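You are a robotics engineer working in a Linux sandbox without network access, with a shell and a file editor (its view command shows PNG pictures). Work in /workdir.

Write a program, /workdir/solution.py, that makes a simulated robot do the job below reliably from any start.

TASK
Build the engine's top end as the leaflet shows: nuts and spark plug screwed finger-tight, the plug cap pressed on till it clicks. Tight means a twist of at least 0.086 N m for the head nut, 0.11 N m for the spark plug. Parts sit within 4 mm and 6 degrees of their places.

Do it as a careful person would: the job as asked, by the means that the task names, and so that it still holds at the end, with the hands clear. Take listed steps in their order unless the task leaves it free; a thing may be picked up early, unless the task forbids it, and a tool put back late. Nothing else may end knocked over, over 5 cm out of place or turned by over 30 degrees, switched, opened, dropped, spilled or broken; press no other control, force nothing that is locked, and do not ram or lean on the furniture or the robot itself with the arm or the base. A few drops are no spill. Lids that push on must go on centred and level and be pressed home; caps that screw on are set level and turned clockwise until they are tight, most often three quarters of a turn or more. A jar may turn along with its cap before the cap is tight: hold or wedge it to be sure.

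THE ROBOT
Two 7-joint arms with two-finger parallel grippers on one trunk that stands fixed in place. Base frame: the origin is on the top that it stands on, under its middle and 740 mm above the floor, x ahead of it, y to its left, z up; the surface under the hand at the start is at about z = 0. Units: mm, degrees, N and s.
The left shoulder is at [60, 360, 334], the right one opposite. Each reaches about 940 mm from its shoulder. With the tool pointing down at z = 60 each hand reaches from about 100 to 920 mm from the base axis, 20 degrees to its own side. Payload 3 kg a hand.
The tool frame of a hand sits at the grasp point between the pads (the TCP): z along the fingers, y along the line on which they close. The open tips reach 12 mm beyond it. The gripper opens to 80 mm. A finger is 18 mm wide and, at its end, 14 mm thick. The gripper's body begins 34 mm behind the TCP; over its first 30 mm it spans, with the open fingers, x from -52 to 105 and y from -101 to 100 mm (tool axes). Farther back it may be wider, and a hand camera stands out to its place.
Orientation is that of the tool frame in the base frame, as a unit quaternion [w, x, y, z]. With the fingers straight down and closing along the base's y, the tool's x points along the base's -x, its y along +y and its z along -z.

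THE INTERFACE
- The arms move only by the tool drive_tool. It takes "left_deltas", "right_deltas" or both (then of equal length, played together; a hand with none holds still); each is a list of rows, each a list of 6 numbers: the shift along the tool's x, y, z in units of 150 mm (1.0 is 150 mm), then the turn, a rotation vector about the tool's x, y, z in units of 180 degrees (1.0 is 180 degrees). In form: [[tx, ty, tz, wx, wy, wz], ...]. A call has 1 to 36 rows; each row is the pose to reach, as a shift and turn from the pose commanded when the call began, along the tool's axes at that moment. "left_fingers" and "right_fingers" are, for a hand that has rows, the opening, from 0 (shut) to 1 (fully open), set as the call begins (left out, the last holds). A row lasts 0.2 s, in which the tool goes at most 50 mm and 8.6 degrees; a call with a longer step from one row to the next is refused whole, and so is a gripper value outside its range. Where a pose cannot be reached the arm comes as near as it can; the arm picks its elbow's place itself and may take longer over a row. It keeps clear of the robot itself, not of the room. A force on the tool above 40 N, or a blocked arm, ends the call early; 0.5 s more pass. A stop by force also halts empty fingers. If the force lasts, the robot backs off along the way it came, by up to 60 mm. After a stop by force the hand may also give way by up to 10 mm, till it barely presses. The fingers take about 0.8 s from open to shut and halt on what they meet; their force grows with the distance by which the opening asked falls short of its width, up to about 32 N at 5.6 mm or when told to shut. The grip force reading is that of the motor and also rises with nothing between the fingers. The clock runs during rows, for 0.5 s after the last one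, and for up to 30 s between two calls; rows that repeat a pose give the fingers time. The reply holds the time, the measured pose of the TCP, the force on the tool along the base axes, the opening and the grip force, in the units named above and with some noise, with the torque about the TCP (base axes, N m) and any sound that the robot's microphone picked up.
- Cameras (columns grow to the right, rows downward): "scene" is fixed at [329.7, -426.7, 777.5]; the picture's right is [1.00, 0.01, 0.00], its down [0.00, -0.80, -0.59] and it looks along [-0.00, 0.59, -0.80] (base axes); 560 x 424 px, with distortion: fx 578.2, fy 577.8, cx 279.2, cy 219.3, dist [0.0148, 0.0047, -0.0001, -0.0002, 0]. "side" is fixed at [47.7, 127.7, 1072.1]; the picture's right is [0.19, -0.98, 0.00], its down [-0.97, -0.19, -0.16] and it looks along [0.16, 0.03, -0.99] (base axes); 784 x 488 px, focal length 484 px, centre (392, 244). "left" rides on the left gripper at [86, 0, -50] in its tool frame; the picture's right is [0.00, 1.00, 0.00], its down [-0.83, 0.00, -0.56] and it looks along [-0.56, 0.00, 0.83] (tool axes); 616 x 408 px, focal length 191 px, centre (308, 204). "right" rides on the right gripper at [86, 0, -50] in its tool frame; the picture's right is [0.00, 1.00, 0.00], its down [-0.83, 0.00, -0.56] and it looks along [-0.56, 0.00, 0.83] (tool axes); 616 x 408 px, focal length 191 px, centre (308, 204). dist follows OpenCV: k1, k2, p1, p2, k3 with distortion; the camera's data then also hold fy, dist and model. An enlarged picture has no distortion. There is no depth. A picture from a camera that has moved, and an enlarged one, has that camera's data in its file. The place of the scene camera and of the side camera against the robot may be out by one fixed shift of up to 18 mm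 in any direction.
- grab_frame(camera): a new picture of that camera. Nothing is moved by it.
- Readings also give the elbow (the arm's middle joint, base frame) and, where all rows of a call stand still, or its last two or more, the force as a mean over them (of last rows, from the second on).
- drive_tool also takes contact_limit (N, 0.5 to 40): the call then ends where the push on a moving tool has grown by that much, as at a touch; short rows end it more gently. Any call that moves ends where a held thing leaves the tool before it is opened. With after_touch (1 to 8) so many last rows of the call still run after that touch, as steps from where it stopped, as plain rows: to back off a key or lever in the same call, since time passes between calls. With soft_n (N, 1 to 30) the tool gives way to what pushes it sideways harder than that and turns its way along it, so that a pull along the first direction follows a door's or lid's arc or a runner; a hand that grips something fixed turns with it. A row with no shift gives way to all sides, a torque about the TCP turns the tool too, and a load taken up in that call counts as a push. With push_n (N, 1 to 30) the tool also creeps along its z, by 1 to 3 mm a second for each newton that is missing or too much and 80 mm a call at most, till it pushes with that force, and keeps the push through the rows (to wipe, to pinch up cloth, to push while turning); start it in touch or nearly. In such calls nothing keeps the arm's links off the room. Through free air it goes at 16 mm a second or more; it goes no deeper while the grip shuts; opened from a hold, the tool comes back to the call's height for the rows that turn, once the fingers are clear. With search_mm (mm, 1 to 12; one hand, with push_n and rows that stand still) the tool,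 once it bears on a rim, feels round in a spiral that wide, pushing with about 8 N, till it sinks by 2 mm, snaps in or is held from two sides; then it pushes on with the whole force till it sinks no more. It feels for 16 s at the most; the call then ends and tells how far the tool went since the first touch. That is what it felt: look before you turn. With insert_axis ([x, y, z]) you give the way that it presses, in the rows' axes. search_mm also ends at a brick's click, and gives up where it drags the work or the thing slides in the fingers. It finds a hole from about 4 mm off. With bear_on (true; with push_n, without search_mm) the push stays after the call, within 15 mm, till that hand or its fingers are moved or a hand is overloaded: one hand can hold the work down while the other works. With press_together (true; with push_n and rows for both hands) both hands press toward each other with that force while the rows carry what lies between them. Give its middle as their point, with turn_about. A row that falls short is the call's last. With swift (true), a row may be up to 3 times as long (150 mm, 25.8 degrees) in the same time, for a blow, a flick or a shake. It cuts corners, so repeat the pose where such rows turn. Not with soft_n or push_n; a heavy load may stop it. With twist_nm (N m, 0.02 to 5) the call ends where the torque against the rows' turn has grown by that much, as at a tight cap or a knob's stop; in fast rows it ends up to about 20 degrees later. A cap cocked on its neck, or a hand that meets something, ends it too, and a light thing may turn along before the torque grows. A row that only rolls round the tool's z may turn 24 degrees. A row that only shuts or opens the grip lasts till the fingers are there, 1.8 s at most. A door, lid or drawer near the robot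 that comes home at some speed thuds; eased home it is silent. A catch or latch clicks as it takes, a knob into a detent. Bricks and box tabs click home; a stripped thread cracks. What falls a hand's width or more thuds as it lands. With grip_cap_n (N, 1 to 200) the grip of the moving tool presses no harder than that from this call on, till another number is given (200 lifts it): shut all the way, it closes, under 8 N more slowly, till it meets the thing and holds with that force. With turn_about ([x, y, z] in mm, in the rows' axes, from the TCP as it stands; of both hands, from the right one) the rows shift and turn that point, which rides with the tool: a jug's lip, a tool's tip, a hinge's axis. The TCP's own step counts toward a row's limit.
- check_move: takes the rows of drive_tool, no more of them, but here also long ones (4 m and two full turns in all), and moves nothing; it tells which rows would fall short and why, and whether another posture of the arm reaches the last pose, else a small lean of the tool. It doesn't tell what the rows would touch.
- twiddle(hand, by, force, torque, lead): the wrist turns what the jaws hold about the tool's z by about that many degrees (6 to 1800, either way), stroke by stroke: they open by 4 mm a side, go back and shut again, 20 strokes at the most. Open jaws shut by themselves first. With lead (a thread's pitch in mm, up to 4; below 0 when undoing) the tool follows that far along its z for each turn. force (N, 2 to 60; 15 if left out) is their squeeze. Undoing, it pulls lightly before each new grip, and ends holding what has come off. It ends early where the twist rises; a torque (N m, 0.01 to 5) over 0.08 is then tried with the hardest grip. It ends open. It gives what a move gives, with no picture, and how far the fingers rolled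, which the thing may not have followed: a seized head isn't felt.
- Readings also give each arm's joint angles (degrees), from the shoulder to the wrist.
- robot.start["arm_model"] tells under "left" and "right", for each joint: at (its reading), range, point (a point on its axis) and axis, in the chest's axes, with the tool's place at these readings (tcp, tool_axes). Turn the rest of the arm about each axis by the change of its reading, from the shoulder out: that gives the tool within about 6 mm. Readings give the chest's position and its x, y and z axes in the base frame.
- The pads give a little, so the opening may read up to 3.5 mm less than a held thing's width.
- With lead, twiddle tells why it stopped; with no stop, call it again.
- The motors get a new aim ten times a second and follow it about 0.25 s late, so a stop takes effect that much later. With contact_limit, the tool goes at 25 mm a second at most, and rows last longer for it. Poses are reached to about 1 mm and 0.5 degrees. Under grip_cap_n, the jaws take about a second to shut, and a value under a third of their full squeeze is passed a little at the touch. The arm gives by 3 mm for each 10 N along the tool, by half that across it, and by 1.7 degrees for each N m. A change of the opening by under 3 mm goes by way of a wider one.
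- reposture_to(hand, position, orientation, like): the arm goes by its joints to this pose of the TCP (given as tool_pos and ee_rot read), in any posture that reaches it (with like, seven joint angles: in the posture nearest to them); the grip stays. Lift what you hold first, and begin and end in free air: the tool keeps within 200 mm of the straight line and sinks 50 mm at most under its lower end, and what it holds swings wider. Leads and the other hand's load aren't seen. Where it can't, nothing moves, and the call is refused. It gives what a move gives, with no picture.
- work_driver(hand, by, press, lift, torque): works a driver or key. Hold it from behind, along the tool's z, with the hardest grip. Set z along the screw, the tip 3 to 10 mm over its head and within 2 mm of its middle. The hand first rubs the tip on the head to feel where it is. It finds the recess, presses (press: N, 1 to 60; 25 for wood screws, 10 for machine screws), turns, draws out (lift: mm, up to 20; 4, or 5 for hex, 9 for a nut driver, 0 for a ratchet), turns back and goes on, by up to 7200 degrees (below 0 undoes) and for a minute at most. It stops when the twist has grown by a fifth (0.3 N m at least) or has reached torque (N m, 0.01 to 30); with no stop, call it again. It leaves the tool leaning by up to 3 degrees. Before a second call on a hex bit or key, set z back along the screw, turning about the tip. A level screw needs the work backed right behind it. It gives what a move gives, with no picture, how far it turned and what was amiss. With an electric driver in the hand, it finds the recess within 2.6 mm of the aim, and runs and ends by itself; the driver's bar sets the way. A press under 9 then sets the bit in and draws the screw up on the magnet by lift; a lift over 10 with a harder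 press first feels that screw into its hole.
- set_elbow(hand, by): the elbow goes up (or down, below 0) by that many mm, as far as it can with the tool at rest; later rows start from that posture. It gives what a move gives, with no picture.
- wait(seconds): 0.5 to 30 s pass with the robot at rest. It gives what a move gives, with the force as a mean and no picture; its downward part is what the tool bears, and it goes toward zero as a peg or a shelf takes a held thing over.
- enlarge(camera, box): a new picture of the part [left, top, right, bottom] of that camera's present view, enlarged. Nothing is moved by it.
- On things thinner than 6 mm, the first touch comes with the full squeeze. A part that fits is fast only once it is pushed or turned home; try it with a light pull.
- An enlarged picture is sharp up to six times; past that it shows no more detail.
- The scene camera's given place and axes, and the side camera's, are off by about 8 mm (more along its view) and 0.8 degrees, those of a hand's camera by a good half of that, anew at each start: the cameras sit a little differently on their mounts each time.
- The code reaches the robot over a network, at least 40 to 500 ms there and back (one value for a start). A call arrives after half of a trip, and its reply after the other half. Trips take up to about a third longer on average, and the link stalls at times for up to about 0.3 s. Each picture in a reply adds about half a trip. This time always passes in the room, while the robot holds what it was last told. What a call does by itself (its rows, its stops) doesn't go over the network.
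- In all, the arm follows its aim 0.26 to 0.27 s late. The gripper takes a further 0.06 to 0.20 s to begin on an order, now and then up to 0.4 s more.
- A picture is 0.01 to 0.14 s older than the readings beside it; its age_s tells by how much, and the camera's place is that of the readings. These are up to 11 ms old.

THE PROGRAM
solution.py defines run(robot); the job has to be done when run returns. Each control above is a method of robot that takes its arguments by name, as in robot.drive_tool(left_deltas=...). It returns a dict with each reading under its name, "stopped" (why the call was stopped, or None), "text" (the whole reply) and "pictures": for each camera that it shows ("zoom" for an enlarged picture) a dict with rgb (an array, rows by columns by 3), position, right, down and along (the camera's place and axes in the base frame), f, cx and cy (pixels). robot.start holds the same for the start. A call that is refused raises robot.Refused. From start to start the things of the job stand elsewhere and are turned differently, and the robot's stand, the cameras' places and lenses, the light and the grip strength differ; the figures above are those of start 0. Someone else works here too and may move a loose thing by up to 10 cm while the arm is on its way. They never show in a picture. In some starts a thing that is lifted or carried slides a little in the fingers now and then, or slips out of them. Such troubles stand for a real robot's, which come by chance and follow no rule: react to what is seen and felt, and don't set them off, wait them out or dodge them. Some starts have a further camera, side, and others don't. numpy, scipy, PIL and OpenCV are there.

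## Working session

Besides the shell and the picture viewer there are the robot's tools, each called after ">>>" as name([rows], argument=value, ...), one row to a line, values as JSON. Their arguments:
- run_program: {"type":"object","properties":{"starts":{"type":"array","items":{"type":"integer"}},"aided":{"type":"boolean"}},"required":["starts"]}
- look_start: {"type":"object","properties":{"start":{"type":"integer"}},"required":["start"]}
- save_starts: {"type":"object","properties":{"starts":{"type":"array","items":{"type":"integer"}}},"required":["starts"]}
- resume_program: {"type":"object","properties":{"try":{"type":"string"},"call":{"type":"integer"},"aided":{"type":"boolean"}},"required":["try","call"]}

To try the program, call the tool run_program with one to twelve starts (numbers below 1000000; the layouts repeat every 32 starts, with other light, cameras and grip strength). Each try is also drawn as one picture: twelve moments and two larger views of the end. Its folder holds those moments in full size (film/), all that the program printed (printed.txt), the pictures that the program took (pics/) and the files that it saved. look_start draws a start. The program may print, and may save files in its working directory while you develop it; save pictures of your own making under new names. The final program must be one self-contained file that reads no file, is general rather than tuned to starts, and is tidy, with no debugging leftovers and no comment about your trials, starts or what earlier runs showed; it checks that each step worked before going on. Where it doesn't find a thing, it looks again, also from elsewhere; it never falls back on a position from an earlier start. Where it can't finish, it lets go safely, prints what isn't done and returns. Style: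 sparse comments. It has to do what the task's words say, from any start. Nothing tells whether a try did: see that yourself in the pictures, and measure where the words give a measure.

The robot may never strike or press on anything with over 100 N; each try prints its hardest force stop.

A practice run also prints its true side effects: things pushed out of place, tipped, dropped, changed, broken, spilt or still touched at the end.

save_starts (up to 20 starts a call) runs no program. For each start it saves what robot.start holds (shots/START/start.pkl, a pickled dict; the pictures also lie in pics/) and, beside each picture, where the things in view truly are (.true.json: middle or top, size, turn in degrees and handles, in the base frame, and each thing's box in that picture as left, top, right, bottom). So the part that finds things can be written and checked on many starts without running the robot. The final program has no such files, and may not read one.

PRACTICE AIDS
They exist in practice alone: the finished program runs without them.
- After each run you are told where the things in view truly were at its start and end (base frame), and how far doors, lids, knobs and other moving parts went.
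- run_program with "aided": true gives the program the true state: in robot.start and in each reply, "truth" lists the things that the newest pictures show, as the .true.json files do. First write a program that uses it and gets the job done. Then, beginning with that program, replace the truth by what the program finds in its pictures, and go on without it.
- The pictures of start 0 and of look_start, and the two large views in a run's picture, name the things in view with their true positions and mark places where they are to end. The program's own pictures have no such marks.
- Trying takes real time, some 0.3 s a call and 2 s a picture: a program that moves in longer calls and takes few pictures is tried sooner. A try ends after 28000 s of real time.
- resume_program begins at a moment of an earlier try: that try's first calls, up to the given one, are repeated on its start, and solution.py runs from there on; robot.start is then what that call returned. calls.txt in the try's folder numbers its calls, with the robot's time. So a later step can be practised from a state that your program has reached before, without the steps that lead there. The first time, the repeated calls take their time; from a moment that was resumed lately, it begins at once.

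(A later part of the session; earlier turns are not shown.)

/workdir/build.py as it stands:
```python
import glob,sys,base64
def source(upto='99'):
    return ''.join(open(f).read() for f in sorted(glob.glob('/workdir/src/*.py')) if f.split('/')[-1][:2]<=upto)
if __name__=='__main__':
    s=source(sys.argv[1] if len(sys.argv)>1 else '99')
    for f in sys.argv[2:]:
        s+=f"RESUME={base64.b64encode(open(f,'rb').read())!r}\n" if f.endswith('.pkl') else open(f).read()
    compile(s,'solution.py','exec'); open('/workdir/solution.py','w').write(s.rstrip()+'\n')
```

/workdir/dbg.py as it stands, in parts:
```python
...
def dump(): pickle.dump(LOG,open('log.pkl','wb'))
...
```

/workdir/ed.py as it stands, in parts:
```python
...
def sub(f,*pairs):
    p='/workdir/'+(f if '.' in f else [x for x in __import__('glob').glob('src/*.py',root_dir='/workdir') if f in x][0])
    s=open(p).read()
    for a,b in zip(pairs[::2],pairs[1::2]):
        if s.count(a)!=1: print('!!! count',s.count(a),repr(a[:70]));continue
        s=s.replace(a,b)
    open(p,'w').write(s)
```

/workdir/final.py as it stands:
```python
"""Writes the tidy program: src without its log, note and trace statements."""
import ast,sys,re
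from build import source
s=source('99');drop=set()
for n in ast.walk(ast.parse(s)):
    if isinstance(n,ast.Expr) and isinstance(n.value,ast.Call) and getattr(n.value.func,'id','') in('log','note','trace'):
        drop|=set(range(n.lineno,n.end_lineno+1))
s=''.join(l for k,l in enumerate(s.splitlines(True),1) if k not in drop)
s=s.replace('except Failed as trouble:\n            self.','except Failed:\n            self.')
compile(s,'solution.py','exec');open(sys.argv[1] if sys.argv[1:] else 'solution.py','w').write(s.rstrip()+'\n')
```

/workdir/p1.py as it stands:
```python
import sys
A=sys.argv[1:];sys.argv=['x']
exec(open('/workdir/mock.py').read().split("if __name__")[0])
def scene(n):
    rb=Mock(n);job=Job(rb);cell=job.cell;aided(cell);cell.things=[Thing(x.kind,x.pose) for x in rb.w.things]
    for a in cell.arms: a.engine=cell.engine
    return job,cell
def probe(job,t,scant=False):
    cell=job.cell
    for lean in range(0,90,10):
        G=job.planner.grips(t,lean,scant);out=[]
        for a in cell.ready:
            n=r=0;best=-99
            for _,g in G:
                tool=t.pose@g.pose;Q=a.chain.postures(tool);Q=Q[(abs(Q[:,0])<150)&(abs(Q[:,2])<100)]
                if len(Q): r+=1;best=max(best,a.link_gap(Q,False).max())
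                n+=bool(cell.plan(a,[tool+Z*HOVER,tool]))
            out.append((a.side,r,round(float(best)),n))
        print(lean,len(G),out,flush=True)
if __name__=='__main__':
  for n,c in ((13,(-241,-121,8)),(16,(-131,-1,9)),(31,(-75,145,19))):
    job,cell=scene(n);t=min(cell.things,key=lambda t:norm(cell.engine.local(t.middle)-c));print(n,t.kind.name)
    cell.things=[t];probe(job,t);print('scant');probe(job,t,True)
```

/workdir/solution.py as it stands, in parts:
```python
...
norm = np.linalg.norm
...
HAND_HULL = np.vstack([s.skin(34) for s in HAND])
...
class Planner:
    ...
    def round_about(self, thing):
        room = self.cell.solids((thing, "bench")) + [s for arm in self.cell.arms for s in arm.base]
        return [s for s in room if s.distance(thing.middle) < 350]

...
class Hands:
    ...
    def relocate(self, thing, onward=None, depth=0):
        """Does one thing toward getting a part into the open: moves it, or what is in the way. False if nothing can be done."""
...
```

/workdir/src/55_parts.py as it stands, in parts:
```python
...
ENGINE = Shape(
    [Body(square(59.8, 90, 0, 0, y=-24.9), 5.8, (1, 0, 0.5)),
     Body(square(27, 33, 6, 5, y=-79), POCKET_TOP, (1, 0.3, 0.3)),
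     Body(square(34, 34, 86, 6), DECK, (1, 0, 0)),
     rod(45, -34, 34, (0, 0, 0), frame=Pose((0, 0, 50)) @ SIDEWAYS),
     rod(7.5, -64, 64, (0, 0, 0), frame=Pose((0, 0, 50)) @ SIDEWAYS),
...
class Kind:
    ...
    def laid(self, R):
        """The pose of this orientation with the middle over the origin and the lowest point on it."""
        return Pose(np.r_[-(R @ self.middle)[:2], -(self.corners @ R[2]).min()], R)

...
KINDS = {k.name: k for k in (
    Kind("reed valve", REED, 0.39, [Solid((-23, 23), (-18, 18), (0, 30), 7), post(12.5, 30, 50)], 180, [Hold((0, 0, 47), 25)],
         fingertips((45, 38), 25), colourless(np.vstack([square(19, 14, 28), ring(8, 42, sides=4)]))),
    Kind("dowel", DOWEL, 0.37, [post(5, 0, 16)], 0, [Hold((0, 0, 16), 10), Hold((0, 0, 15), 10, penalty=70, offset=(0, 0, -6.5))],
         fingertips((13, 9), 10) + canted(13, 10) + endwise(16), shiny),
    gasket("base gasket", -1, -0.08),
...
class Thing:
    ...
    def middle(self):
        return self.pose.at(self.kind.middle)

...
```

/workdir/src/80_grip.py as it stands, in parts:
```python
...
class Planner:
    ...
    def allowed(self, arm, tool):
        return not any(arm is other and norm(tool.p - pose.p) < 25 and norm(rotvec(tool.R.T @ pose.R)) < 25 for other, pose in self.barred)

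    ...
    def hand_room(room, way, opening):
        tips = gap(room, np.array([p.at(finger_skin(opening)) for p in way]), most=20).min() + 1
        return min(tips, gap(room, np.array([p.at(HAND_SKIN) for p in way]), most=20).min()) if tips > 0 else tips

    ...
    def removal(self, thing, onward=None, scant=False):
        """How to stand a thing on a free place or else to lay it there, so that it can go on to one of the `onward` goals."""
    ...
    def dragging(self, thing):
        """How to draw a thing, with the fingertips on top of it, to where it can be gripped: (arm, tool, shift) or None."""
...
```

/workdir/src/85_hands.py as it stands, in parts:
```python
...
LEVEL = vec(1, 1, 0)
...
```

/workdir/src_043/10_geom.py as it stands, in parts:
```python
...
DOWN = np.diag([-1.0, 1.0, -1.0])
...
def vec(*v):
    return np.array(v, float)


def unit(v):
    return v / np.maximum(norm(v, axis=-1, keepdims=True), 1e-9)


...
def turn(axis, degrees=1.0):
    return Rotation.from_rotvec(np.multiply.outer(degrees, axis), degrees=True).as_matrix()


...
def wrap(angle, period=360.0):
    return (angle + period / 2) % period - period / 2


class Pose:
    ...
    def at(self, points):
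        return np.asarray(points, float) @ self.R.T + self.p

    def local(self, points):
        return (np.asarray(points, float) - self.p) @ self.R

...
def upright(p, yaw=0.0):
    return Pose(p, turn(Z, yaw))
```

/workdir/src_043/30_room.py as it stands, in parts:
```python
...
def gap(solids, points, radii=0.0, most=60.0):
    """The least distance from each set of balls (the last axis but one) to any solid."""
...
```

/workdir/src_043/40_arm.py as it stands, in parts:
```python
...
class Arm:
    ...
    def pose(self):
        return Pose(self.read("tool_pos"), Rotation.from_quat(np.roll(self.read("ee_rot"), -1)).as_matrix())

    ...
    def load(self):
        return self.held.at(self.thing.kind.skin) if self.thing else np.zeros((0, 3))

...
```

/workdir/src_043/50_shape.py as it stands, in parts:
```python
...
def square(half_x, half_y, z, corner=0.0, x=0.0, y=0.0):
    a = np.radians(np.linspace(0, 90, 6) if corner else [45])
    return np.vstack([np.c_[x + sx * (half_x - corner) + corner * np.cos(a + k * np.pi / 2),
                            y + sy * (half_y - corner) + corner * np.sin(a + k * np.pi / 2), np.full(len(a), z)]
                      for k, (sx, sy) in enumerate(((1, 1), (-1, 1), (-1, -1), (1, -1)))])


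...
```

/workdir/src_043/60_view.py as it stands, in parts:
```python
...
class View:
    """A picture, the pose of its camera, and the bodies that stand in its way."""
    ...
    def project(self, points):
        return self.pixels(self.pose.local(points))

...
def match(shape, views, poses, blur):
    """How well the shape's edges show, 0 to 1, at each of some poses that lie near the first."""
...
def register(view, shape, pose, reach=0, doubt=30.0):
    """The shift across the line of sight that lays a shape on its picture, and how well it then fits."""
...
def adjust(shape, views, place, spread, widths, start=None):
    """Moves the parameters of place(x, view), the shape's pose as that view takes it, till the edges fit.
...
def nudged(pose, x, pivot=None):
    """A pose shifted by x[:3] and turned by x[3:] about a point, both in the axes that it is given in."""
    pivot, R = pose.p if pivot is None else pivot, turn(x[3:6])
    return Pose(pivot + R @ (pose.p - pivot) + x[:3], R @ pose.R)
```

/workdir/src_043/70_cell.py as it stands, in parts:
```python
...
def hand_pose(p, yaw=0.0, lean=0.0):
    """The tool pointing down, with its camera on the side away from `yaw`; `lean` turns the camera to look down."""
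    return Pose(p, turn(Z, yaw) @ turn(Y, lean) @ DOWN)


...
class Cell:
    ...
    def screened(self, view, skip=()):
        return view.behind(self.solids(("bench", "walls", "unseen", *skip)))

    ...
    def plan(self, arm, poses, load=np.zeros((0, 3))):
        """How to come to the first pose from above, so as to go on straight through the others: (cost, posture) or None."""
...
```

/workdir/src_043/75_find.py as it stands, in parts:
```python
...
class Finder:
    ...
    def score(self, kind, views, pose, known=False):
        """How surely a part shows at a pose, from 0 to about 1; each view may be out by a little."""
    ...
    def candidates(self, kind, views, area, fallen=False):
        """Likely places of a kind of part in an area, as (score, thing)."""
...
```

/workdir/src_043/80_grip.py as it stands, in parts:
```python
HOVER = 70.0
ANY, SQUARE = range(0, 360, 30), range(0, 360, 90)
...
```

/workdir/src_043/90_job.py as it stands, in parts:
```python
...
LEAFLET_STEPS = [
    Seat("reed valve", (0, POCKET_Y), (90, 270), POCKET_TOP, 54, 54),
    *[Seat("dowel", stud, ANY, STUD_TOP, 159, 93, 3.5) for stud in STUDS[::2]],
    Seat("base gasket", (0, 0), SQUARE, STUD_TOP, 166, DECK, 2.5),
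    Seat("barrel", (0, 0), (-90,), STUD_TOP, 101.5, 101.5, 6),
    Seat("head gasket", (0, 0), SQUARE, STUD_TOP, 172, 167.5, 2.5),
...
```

```bash
cd /workdir; ls runs/043_start352/pics | grep png | sort -n | head -24 | tr '\n' ' '; cat > q17.py <<'E'
from p1 import *
import json,glob,time
D='runs/043_start352/pics/'
def pic(n):
    f=glob.glob(D+'%03d_*.png'%n)[0];d=json.load(open(f[:-4]+'.json'));d['rgb']=cv2.imread(f)[...,::-1].copy();return d
job,cell=scene(0);engine=cell.engine
ns=sorted(int(os.path.basename(f).split('_')[0]) for f in glob.glob(D+'*zoom.png'))
ns=[n for n in ns if 5<n<50];print(ns)
def cal(ns):
    views=[View(pic(n)) for n in ns]
    def place(x, view): return view.pose @ (view.given @ nudged(Pose(), x[:6])).inv @ nudged(engine, np.r_[x[6:9], 0, 0, x[9]])
    def misses(x): return np.concatenate([x / spread] + [(v.project(place(x, v).at(corners)) - uv).ravel() / 8 for v, uv in zip(views, seen)])
    spread = vec(6, 6, 8, 0.7, 0.7, 0.7, .1, .1, 0.1, .1)
    corners = square(25, 55, 0, y=-30);corners = np.vstack([corners, corners * 0.5 + 200 * Z])
    seen = [view.project((engine + register(view, ENGINE, engine, 55)[0]).at(corners)) for view in views]
    x = least_squares(misses, np.zeros(10), loss="soft_l1").x
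    x = adjust(ENGINE, views, place, spread, (2.5, 1.5, 0.8, 0.4, 0.25, 0.25), x)
    print(x,[round(float(match(ENGINE, [v], [place(x, v)], 0.3)[0]),2) for v in views]);return nudged(Pose(), x[:6])
M=[cal(ns[:5]),cal(ns[5:10])]
pickle.dump([(m.p,m.R) for m in M],open('m352.pkl','wb'))
k=KINDS['dowel'];cell.things=[x for x in cell.things if x.kind is not k and x.kind.name!='reed valve']
t=Thing(k,upright((0,0,0),12)@k.laid(turn(X,90)));P=t.pose+(vec(424,-99,5)-t.middle)*LEVEL
area=engine.local(vec(424,-99,5))[:2,None]+vec(-1,1)*18
for n in (388,408,416,468,488,550,686,719,734,736,754,756,790):
  out=[]
  for m in M:
    v=View(pic(n),m);f=job.finder.candidates(k,[v],area,True)
    s,t=max(f,key=lambda f:f[0],default=(0,None))
    if t: out.append((round(float(s),2),t.middle.round(1).tolist(),round(np.degrees(np.arctan2(*t.pose.R[1::-1,2]))%180),round(float(job.finder.score(k,[cell.screened(v)],t.pose,True)),2)))
  print(n,out,flush=True)
E
OMP_NUM_THREADS=1 timeout 90 python3 q17.py
```

```text
000_left.png 000_right.png 000_scene.png 000_side.png 001_scene.png 002_zoom.png 003_zoom.png 005_zoom.png 010_zoom.png 012_zoom.png 016_zoom.png 019_zoom.png 021_zoom.png 029_zoom.png 031_zoom.png 037_zoom.png 045_zoom.png 048_zoom.png 057_left.png 061_zoom.png 062_zoom.png 063_zoom.png 064_zoom.png 071_zoom.png [10, 12, 16, 19, 21, 29, 31, 37, 45, 48]
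[ 1.73  3.84 -0.5  -0.01 -0.04  0.   -0.26  0.17 -0.12  0.06] [0.45, 0.52, 0.5, 0.44, 0.5]
[-7.02 -0.04 -7.39 -0.16 -0.11 -0.17 -0.39 -0.6   0.13 -0.02] [0.5, 0.5, 0.41, 0.44, 0.48]
388 [(0.75, [423.9, -98.4, 5.0], 75, 0.85), (0.83, [420.3, -111.3, 5.0], 75, 0.94)]
408 [(0.48, [425.1, -99.2, 4.8], 83, 0.54), (0.47, [430.0, -91.9, 4.9], 83, 0.54)]
416 [(0.85, [423.8, -97.8, 5.1], 75, 0.96), (0.49, [413.3, -93.5, 4.9], 67, 0.6)]
468 [(0.44, [426.2, -99.3, 5.1], 87, 0.5), (0.45, [421.7, -112.5, 5.1], 88, 0.51)]
488 [(0.55, [414.1, -105.0, 4.9], 72, 0.64), (0.64, [423.1, -99.0, 4.9], 73, 0.73)]
550 [(0.59, [412.7, -99.6, 4.9], 74, 0.7), (0.61, [423.2, -99.3, 4.9], 74, 0.69)]
686 [(0.34, [429.6, -109.2, 4.8], 78, 0.38), (0.59, [423.1, -99.5, 4.9], 74, 0.66)]
719 [(0.55, [424.1, -109.4, 4.8], 74, 0.62), (0.59, [423.0, -99.5, 4.9], 74, 0.67)]
734 [(0.45, [413.8, -100.5, 4.9], 70, 0.53), (0.56, [423.8, -99.6, 4.7], 69, 0.63)]
736 [(0.65, [423.5, -108.0, 5.0], 74, 0.73), (0.69, [423.2, -99.3, 5.0], 74, 0.77)]
754 [(0.62, [418.8, -108.2, 4.8], 75, 0.7), (0.7, [422.9, -99.2, 4.9], 75, 0.79)]
756 [(0.58, [413.1, -98.8, 4.9], 71, 0.68), (0.63, [423.7, -99.4, 4.8], 69, 0.71)]
790 [(0.52, [422.6, -110.0, 5.0], 92, 0.58), (0.53, [427.3, -100.9, 5.0], 92, 0.59)]
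```

```bash
cd /workdir; cat > q18.py <<'E'
from p1 import *
import time
job,cell=scene(0)
k=KINDS['dowel']
cell.things=[x for x in cell.things if x.kind is not k and x.kind.name!='reed valve']
seat=LEAFLET_STEPS[2]
goals = [(0, [cell.engine @ seat.pose(z, yaw) for z in (seat.entry + 8, seat.stop)]) for yaw in seat.yaws]
def sl(p): return round((p@Pose(R=DOWN)).tilt)
for yaw,x in eval(A[0]):
    pose=upright((0,0,0),yaw)@k.laid(turn(X,90));t=Thing(k,pose);t.pose=pose+(vec(x,-99.4,5)-t.middle)*LEVEL
    cell.things.append(t);t0=time.time();print(t.middle,t.pose.R[:,2])
    c=job.planner.removal(t,goals,True);print('scant',c and (c[0].side,sl(t.pose@c[1].pose),c[1].pose.p,c[1].width),round(time.time()-t0),flush=True)
    if not c:
        c=job.planner.dragging(t);print('drag',c and (c[0].side,sl(c[1]),c[2]),round(time.time()-t0),flush=True)
    cell.things.remove(t)
E
(OMP_NUM_THREADS=1 timeout 60 python3 q18.py "[(-16,423),(-21,423)]" > qa.txt 2>&1 &  OMP_NUM_THREADS=1 timeout 60 python3 q18.py "[(164,422),(0,417)]" > qb.txt 2>&1; wait); cat qa.txt qb.txt; awk '{ if ($2-p>12) print $1,$2,$4,"gap",$2-p; p=$2 }' runs/043_start352/calls.txt | tr '\n' ';'; grep -n "enlarge" runs/043_start352/calls.txt | awk '{print $1}' | cut -d: -f1 | awk '$1>440 && $1<700' | tr '\n' ' '
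```

```text
[423.   -99.4    5.07] [-0.28 -0.96  0.  ]
scant None 1
drag None 8
[423.   -99.4    5.07] [-0.36 -0.93  0.  ]
scant None 1
drag None 8
[422.   -99.4    5.07] [0.28 0.96 0.  ]
scant None 2
drag None 9
[417.   -99.4    5.07] [ 0. -1.  0.]
scant None 1
drag None 8
72 135.5 drive_tool gap 31.7;308 582.3 reposture_to gap 29.1;345 661.9 reposture_to gap 26.6;399 774.2 reposture_to gap 17.5;530 1028.6 reposture_to gap 32.8;539 1064.9 drive_tool gap 17.8;642 1293.4 reposture_to gap 29.9;679 1380.3 reposture_to gap 28.3;731 1488.7 reposture_to gap 13.2;769 1570.0 reposture_to gap 20.3;804 1642.8 reposture_to gap 26.6;823 1672.2 reposture_to gap 13.4;931 1878.1 reposture_to gap 31;991 2001.5 reposture_to gap 28.9;1023 2070.2 reposture_to gap 16.4;1058 2153.1 reposture_to gap 30.1;1110 2263.3 drive_tool gap 18.2;1128 2297.6 reposture_to gap 19.7;1303 2654.1 reposture_to gap 33.3;1341 2735.6 reposture_to gap 23;1369 2795.4 reposture_to gap 21.3;1381 2826.3 drive_tool gap 13.8;446 449 463 498 506 507 508 509 513 514 515 516 520 521 522 523 526 527 528 529 532 538 544 548 555 560 561 562 563 570 577 579 584 586 588 593 594 595 596 598 603 605 607 611 612 613 614 620 621 622 623 630 631 632 633 638 639 640 641 644 648 652 653 654 655 660 661 662 663 667 668 669 670 675 676 677 678 684 686 692 694 
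```

```bash
cd /workdir; cat > e22.py <<'E'
from ed import sub
sub('80_', '''        for length, bearing in itertools.product((35, 60, 85, 110), ANY):
            shift = turn(Z, bearing) @ X * length
''', '''        rolls = thing.pose.tilt > 60  # then it follows the fingers best along its length
        along = unit(thing.pose.R[:, 2] * vec(1, 1, 0)) if rolls else X
        poses = [(arm, hand_pose(top, yaw, lean) @ Pose((aside, 0, 0))) for aside in (0, 4, -4, 7, -7)
                 for lean in (0, 15, -15, 30, -30) for yaw in range(0, 360, 15) for arm in cell.ready]
        poses = [(arm, tool) for arm, tool in poses if abs(tool.local(top - 12 * Z)[0]) < 7.5 and self.allowed(arm, tool)
                 and self.hand_room(room, [tool, tool + Z * HOVER], 0) > 3]
        for length, bearing in sorted(itertools.product((35, 60, 85, 110), ANY), key=lambda way: rolls * abs(wrap(way[1], 180))):
            shift = turn(Z, bearing) @ along * length
''')
sub('80_', '''            for lean, yaw, arm in itertools.product((0, 15, -15, 30, -30), range(0, 360, 15), cell.ready):
                tool = hand_pose(top, yaw, lean)
                way = [tool + Z * HOVER, tool, tool + shift / 2, tool + shift, tool + shift + Z * HOVER]
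                if self.allowed(arm, tool) and self.hand_room(room, way, 0) > 6 and cell.plan(arm, way):
''', '''            for need, (arm, tool) in itertools.product((6, 3), poses):
                way = [tool + Z * HOVER, tool, tool + shift / 2, tool + shift, tool + shift + Z * HOVER]
                if self.hand_room(room, way, 0) > need and cell.plan(arm, way):
''')
sub('80_', '''            shift = turn(Z, bearing) @ along * length
            if gap(room, skin + Z + np.linspace(0.15, 1, 7)[:, None, None] * shift).min() < min(5, gap(room, skin + Z)):
''', '''            shift = turn(Z, bearing) @ along * length
            if not poses or gap(room, skin + Z + np.linspace(0.15, 1, 7)[:, None, None] * shift).min() < min(5, gap(room, skin + Z) - 0.5):
''')
E
python3 e22.py; grep -n "def wrap" -A3 src/10_geom.py; sed -i "s/sl(c\[1\]),c\[2\])/sl(c[1]),c[1].p,c[2])/" q18.py
(OMP_NUM_THREADS=1 timeout 60 python3 q18.py "[(-16,423),(-21,423),(90,420)]" > qa.txt 2>&1 &  OMP_NUM_THREADS=1 timeout 60 python3 q18.py "[(164,422),(0,417),(0,415.5)]" > qb.txt 2>&1; wait); cat qa.txt qb.txt
```

```text
49:def wrap(angle, period=360.0):
50-    return (angle + period / 2) % period - period / 2
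51-
52-
[423.   -99.4    5.07] [-0.28 -0.96  0.  ]
scant None 1
drag ('left', 0, array([427. , -99.4,  20.6]), array([43.16, 41.68,  0.  ])) 3
[423.   -99.4    5.07] [-0.36 -0.93  0.  ]
scant None 1
drag ('left', 0, array([427. , -99.4,  20.6]), array([46.63, 37.76,  0.  ])) 3
[420.   -99.4    5.07] [ 1. -0.  0.]
scant ('right', 30, array([ 0.  , 11.32, 17.  ]), 10) 16
[422.   -99.4    5.07] [0.28 0.96 0.  ]
scant None 2
drag ('left', 15, array([425.86, -99.4 ,  21.64]), array([  26.61, -106.73,    0.  ])) 3
[417.   -99.4    5.07] [ 0. -1.  0.]
scant None 1
drag ('left', 0, array([424. , -99.4,  20.6]), array([  0., -85.,   0.])) 3
[415.5  -99.4    5.07] [ 0. -1.  0.]
scant None 1
drag ('left', 0, array([422.5, -99.4,  20.6]), array([  0., -85.,   0.])) 2
```

```bash
cd /workdir; python3 final.py && python3 lint.py solution.py; cat > q19.py <<'E'
from p1 import *
import time
job,cell=scene(16)
t=min(cell.things,key=lambda t:norm(cell.engine.local(t.middle)-(-131,-1,9)));t0=time.time()
c=job.planner.dragging(t);print(c and (c[0].side,c[1].p,c[1].R,c[2]),time.time()-t0)
room=job.planner.round_about(t)
top=np.r_[t.middle[:2],18]
best=[]
for yaw in range(0,360,6):
  for lean in range(-70,71,10):
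    for cant in range(0,61,10):
      for x in (0,6,-6):
        tool=hand_pose(top,yaw,lean)@Pose(R=turn(X,cant))@Pose((x,0,-12))
        h=tool.at(HAND_HULL)
        best.append((round(float(min(gap(room,h,most=30),h[:,2].min())),1),yaw,lean,cant,x))
print(sorted(best)[::-1][:12])
E
cat > q20.py <<'E'
from p1 import *
job,cell=scene(11)
t=min([t for t in cell.things if t.kind.name=='dowel'],key=lambda t:norm(t.middle-(199,272,0)))
print(job.hands.relocate(t),t.pose.p,t.pose.tilt);print('\n'.join(l[:170] for l in OUT[-12:]))
E
(OMP_NUM_THREADS=1 timeout 50 python3 q19.py > qa.txt 2>&1 &  OMP_NUM_THREADS=1 timeout 50 python3 q20.py > qb.txt 2>&1; wait); cat qa.txt qb.txt
```

```text
def run
undefined set() lines 2177 longest 149
None 1.5059056282043457
[(-2.0, 216, -20, 0, 6), (-2.2, 210, -20, 0, 6), (-3.4, 216, -20, 10, -6), (-4.0, 210, -30, 0, -6), (-4.4, 210, -30, 0, 0), (-4.5, 216, -20, 10, 0), (-5.1, 312, 20, 30, 6), (-5.3, 216, -30, 0, -6), (-5.5, 318, 20, 30, 0), (-6.1, 138, -20, 0, 0), (-6.2, 216, -20, 0, 0), (-6.3, 318, 20, 30, 6)]
True [200.  15.   0.] 0.0
[7 7s p1] confirm dowel [1.75 1.75] [-0.07 -0.09 -0.01]
[10 10s p2] confirm dowel [1.8] [ 0.01  0.03 -0.01]
[12 12s p2] gripped 10.00 [0.   0.   0.02] [ 0.    1.81 20.87]
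[18 18s p3] in hand [0.02 0.47 0.09] [-1.32  0.27 -0.  ] 1.33 10.00
[27 27s p3] set down [-120.   -340.      0.39] [0.   0.   3.48]
```

>>> run_program(starts=[2027,4189])

```text
start 2027: the program ran to its end; ended at 1846 s after 789 calls; force stops 0; side effects: none; picture: runs/044_start2027/film.png
truly, at the start (base frame, mm): hollow dowel middle [293.0, 65.0, 8.0], turned -108.0 degrees; hollow dowel middle [199.0, 272.0, 8.0], turned -18.0 degrees; base gasket middle [245.0, 600.0, 19.0], turned -90.0 degrees; head gasket middle [245.0, 500.0, 19.0], turned -90.0 degrees; cylinder barrel middle [391.0, 471.0, 33.0], turned -110.0 degrees; cylinder head middle [388.0, 640.0, 12.0], turned -96.0 degrees; reed valve middle [464.0, 244.0, 25.0], turned -101.0 degrees; head nut middle [55.0, 183.0, 9.0], turned -35.0 degrees; head nut middle [442.0, 334.0, 9.0], turned 3.0 degrees; head nut middle [245.0, 136.0, 9.0], turned 44.0 degrees; head nut middle [232.0, 81.0, 9.0], turned 107.0 degrees; spark plug middle [282.0, 456.0, 36.0], turned -165.0 degrees; plug cap middle [278.0, 199.0, 25.0], turned 164.0 degrees; top end leaflet middle [616.0, 351.0, 133.0], turned -85.0 degrees
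truly, at the end (base frame, mm): hollow dowel middle [297.0, 378.0, 101.0], turned -67.0 degrees; hollow dowel middle [297.0, 332.0, 101.0], turned -16.0 degrees; base gasket middle [319.0, 355.0, 101.0], turned -179.0 degrees; head gasket middle [319.0, 355.0, 168.0], turned 180.0 degrees; cylinder barrel middle [308.0, 355.0, 135.0], turned -90.0 degrees; cylinder head middle [320.0, 355.0, 181.0], turned -90.0 degrees; reed valve middle [320.0, 270.0, 79.0], turned -90.0 degrees; head nut middle [297.0, 332.0, 202.0], turned -137.0 degrees; head nut middle [343.0, 378.0, 202.0], turned -25.0 degrees; head nut middle [343.0, 332.0, 202.0], turned -7.0 degrees; head nut middle [297.0, 378.0, 202.0], turned 84.0 degrees; spark plug middle [320.0, 355.0, 217.0], turned 68.0 degrees; plug cap middle [320.0, 355.0, 240.0], turned -165.0 degrees; top end leaflet middle [616.0, 351.0, 133.0], turned -85.0 degrees
The top end is built.

start 4189: the program ran to its end; ended at 1974 s after 849 calls; force stops 1, the hardest at 40 N; side effects: none; picture: runs/044_start4189/film.png
truly, at the start (base frame, mm): hollow dowel middle [217.0, 509.0, 8.0], turned 175.0 degrees; hollow dowel middle [59.0, 219.0, 8.0], turned -20.0 degrees; base gasket middle [245.0, 800.0, 19.0], turned -90.0 degrees; head gasket middle [245.0, 700.0, 19.0], turned -90.0 degrees; cylinder barrel middle [134.0, 520.0, 33.0], turned 164.0 degrees; cylinder head middle [88.0, 660.0, 12.0], turned -72.0 degrees; reed valve middle [305.0, 221.0, 25.0], turned 68.0 degrees; head nut middle [320.0, 318.0, 9.0], turned 54.0 degrees; head nut middle [413.0, 545.0, 9.0], turned 20.0 degrees; head nut middle [218.0, 594.0, 9.0], turned -175.0 degrees; head nut middle [446.0, 585.0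, 9.0], turned -125.0 degrees; spark plug middle [282.0, 278.0, 36.0], turned -173.0 degrees; plug cap middle [447.0, 284.0, 25.0], turned -105.0 degrees; damper leaflet middle [584.0, -115.0, 133.0], turned -90.0 degrees; perished bump stop middle [415.0, -65.0, 10.0], turned -90.0 degrees; scrap tray middle [325.0, 45.0, 15.0], turned -90.0 degrees
truly, at the end (base frame, mm): hollow dowel middle [297.0, 578.0, 101.0], turned 85.0 degrees; hollow dowel middle [297.0, 532.0, 101.0], turned 157.0 degrees; base gasket middle [320.0, 555.0, 101.0], turned -90.0 degrees; head gasket middle [321.0, 555.0, 168.0], turned -91.0 degrees; cylinder barrel middle [308.0, 555.0, 135.0], turned -90.0 degrees; cylinder head middle [321.0, 555.0, 181.0], turned -90.0 degrees; reed valve middle [320.0, 470.0, 79.0], turned 90.0 degrees; head nut middle [297.0, 578.0, 202.0], turned -64.0 degrees; head nut middle [297.0, 532.0, 202.0], turned -73.0 degrees; head nut middle [343.0, 578.0, 202.0], turned -1.0 degrees; head nut middle [343.0, 532.0, 202.0], turned 119.0 degrees; spark plug middle [321.0, 555.0, 217.0], turned 5.0 degrees; plug cap middle [321.0, 555.0, 240.0], turned -51.0 degrees; top end leaflet middle [596.0, 531.0, 133.0], turned -92.0 degrees; damper leaflet middle [584.0, -115.0, 133.0], turned -90.0 degrees
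The top end is built.
```

```bash
cd /workdir; cmp solution.py runs/044_start2027/solution.py && echo same; cp solution.py final_044.py; cp -r src src_044; python3 lint.py solution.py; grep -n "log(\|note(\|trace(" solution.py | head; python3 - <<'E'
from PIL import Image
ims=[Image.open(f'runs/044_start{n}/film.png') for n in (2027,4189)]
print([i.size for i in ims])
E
for n in 2027 4189; do grep -c twiddle runs/044_start$n/calls.txt; done
```

```text
same
def run
undefined set() lines 2177 longest 149
826:    def trace(self, points, tangents):
847:        uv, normals, length = view.trace(points[thin] @ rot + view.pose.local(p)[:, None], tangents[thin] @ rot)
863:        _, normals, length = view.trace(seen.at(points), tangents @ seen.R.T)
923:            uv, normals, length = view.trace(seen.at(points), tangents @ seen.R.T)
[(1280, 1000), (1280, 1000)]
14
14
```

View /workdir/runs/044_start2027/film.png

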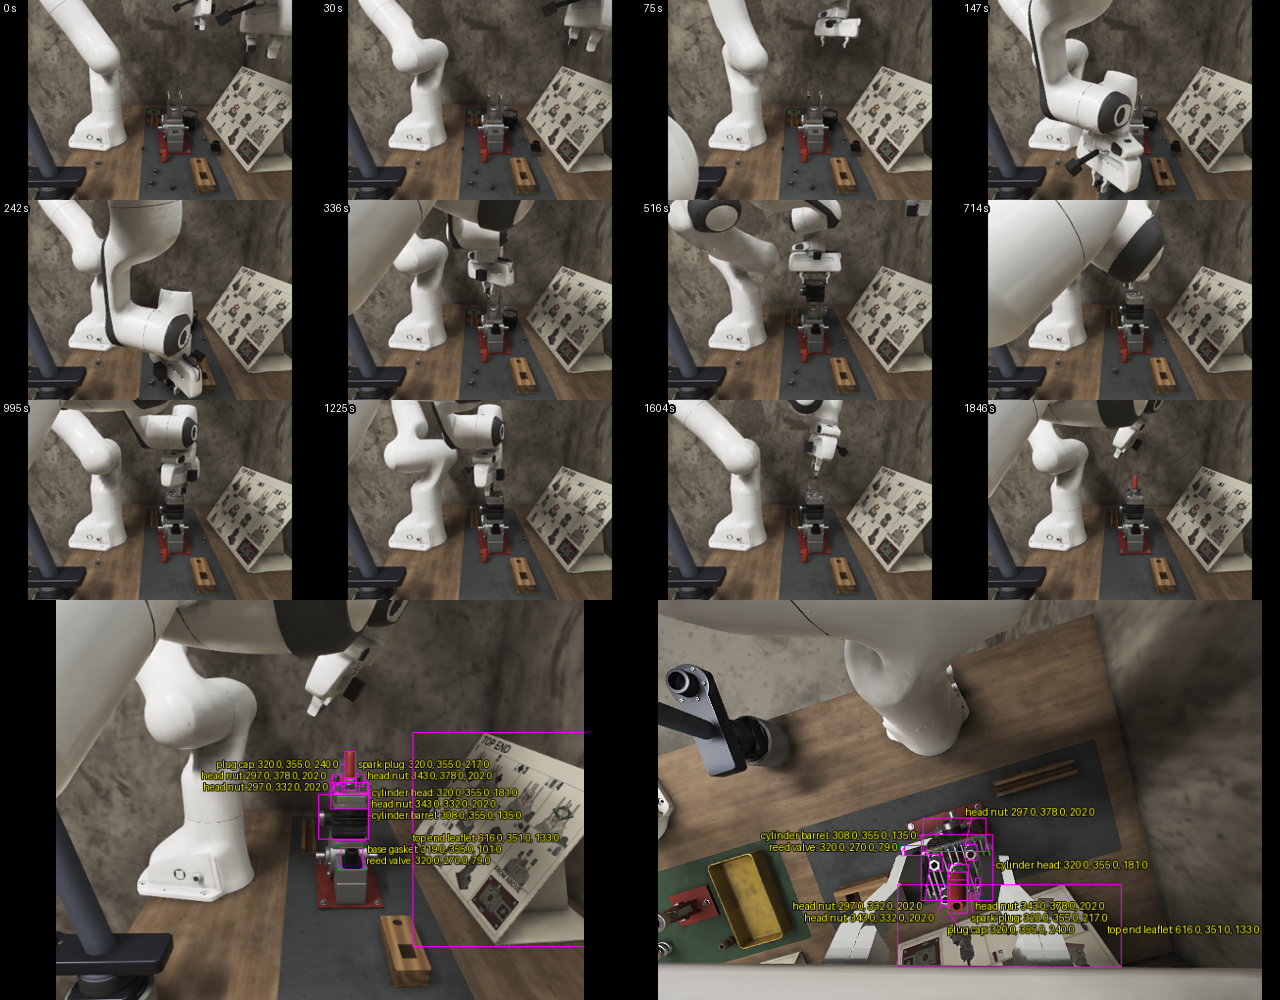

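View /workdir/runs/044_start4189/film.png

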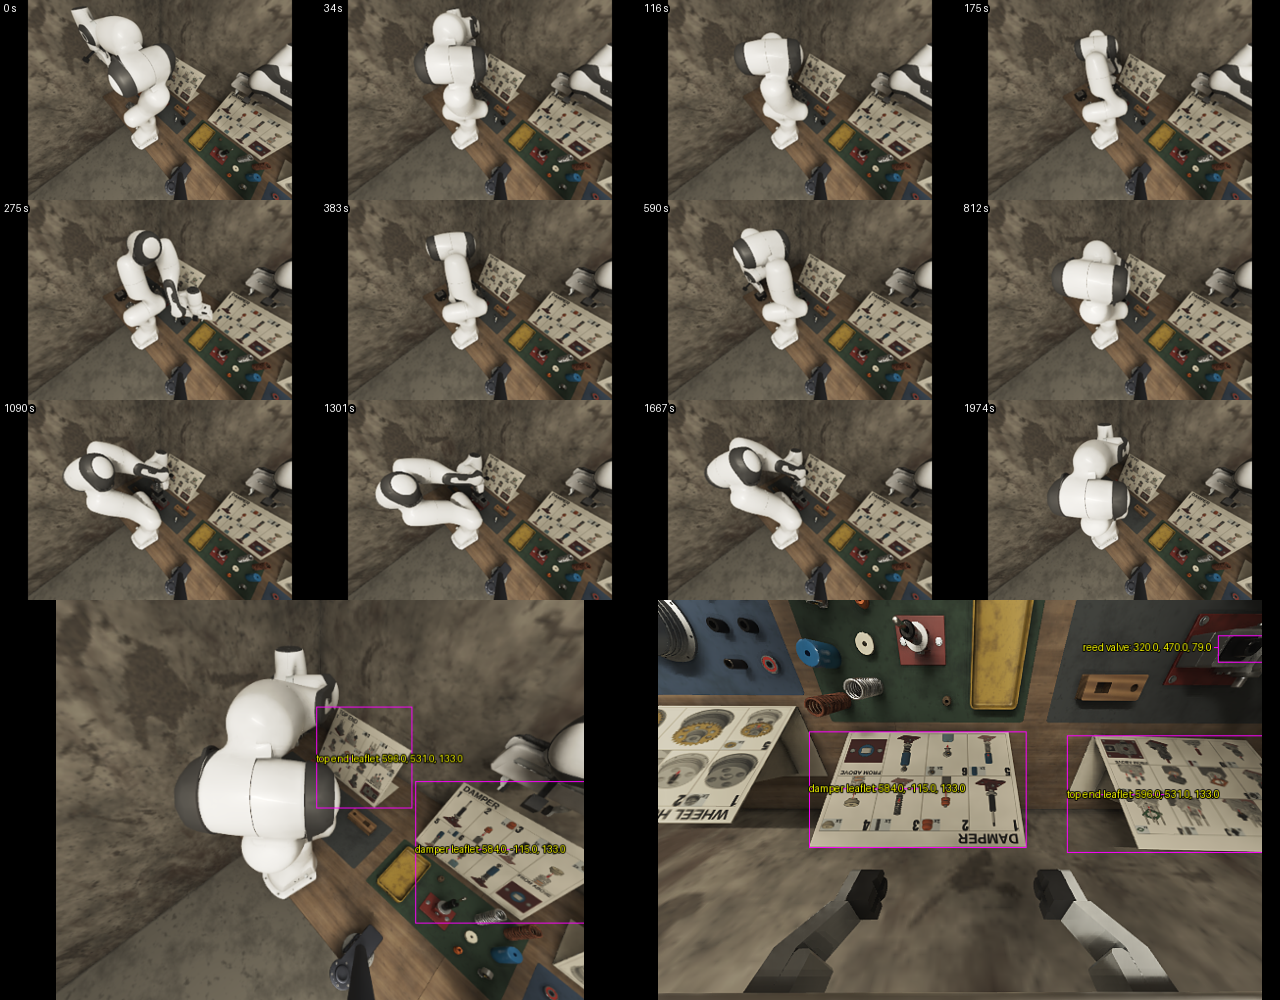

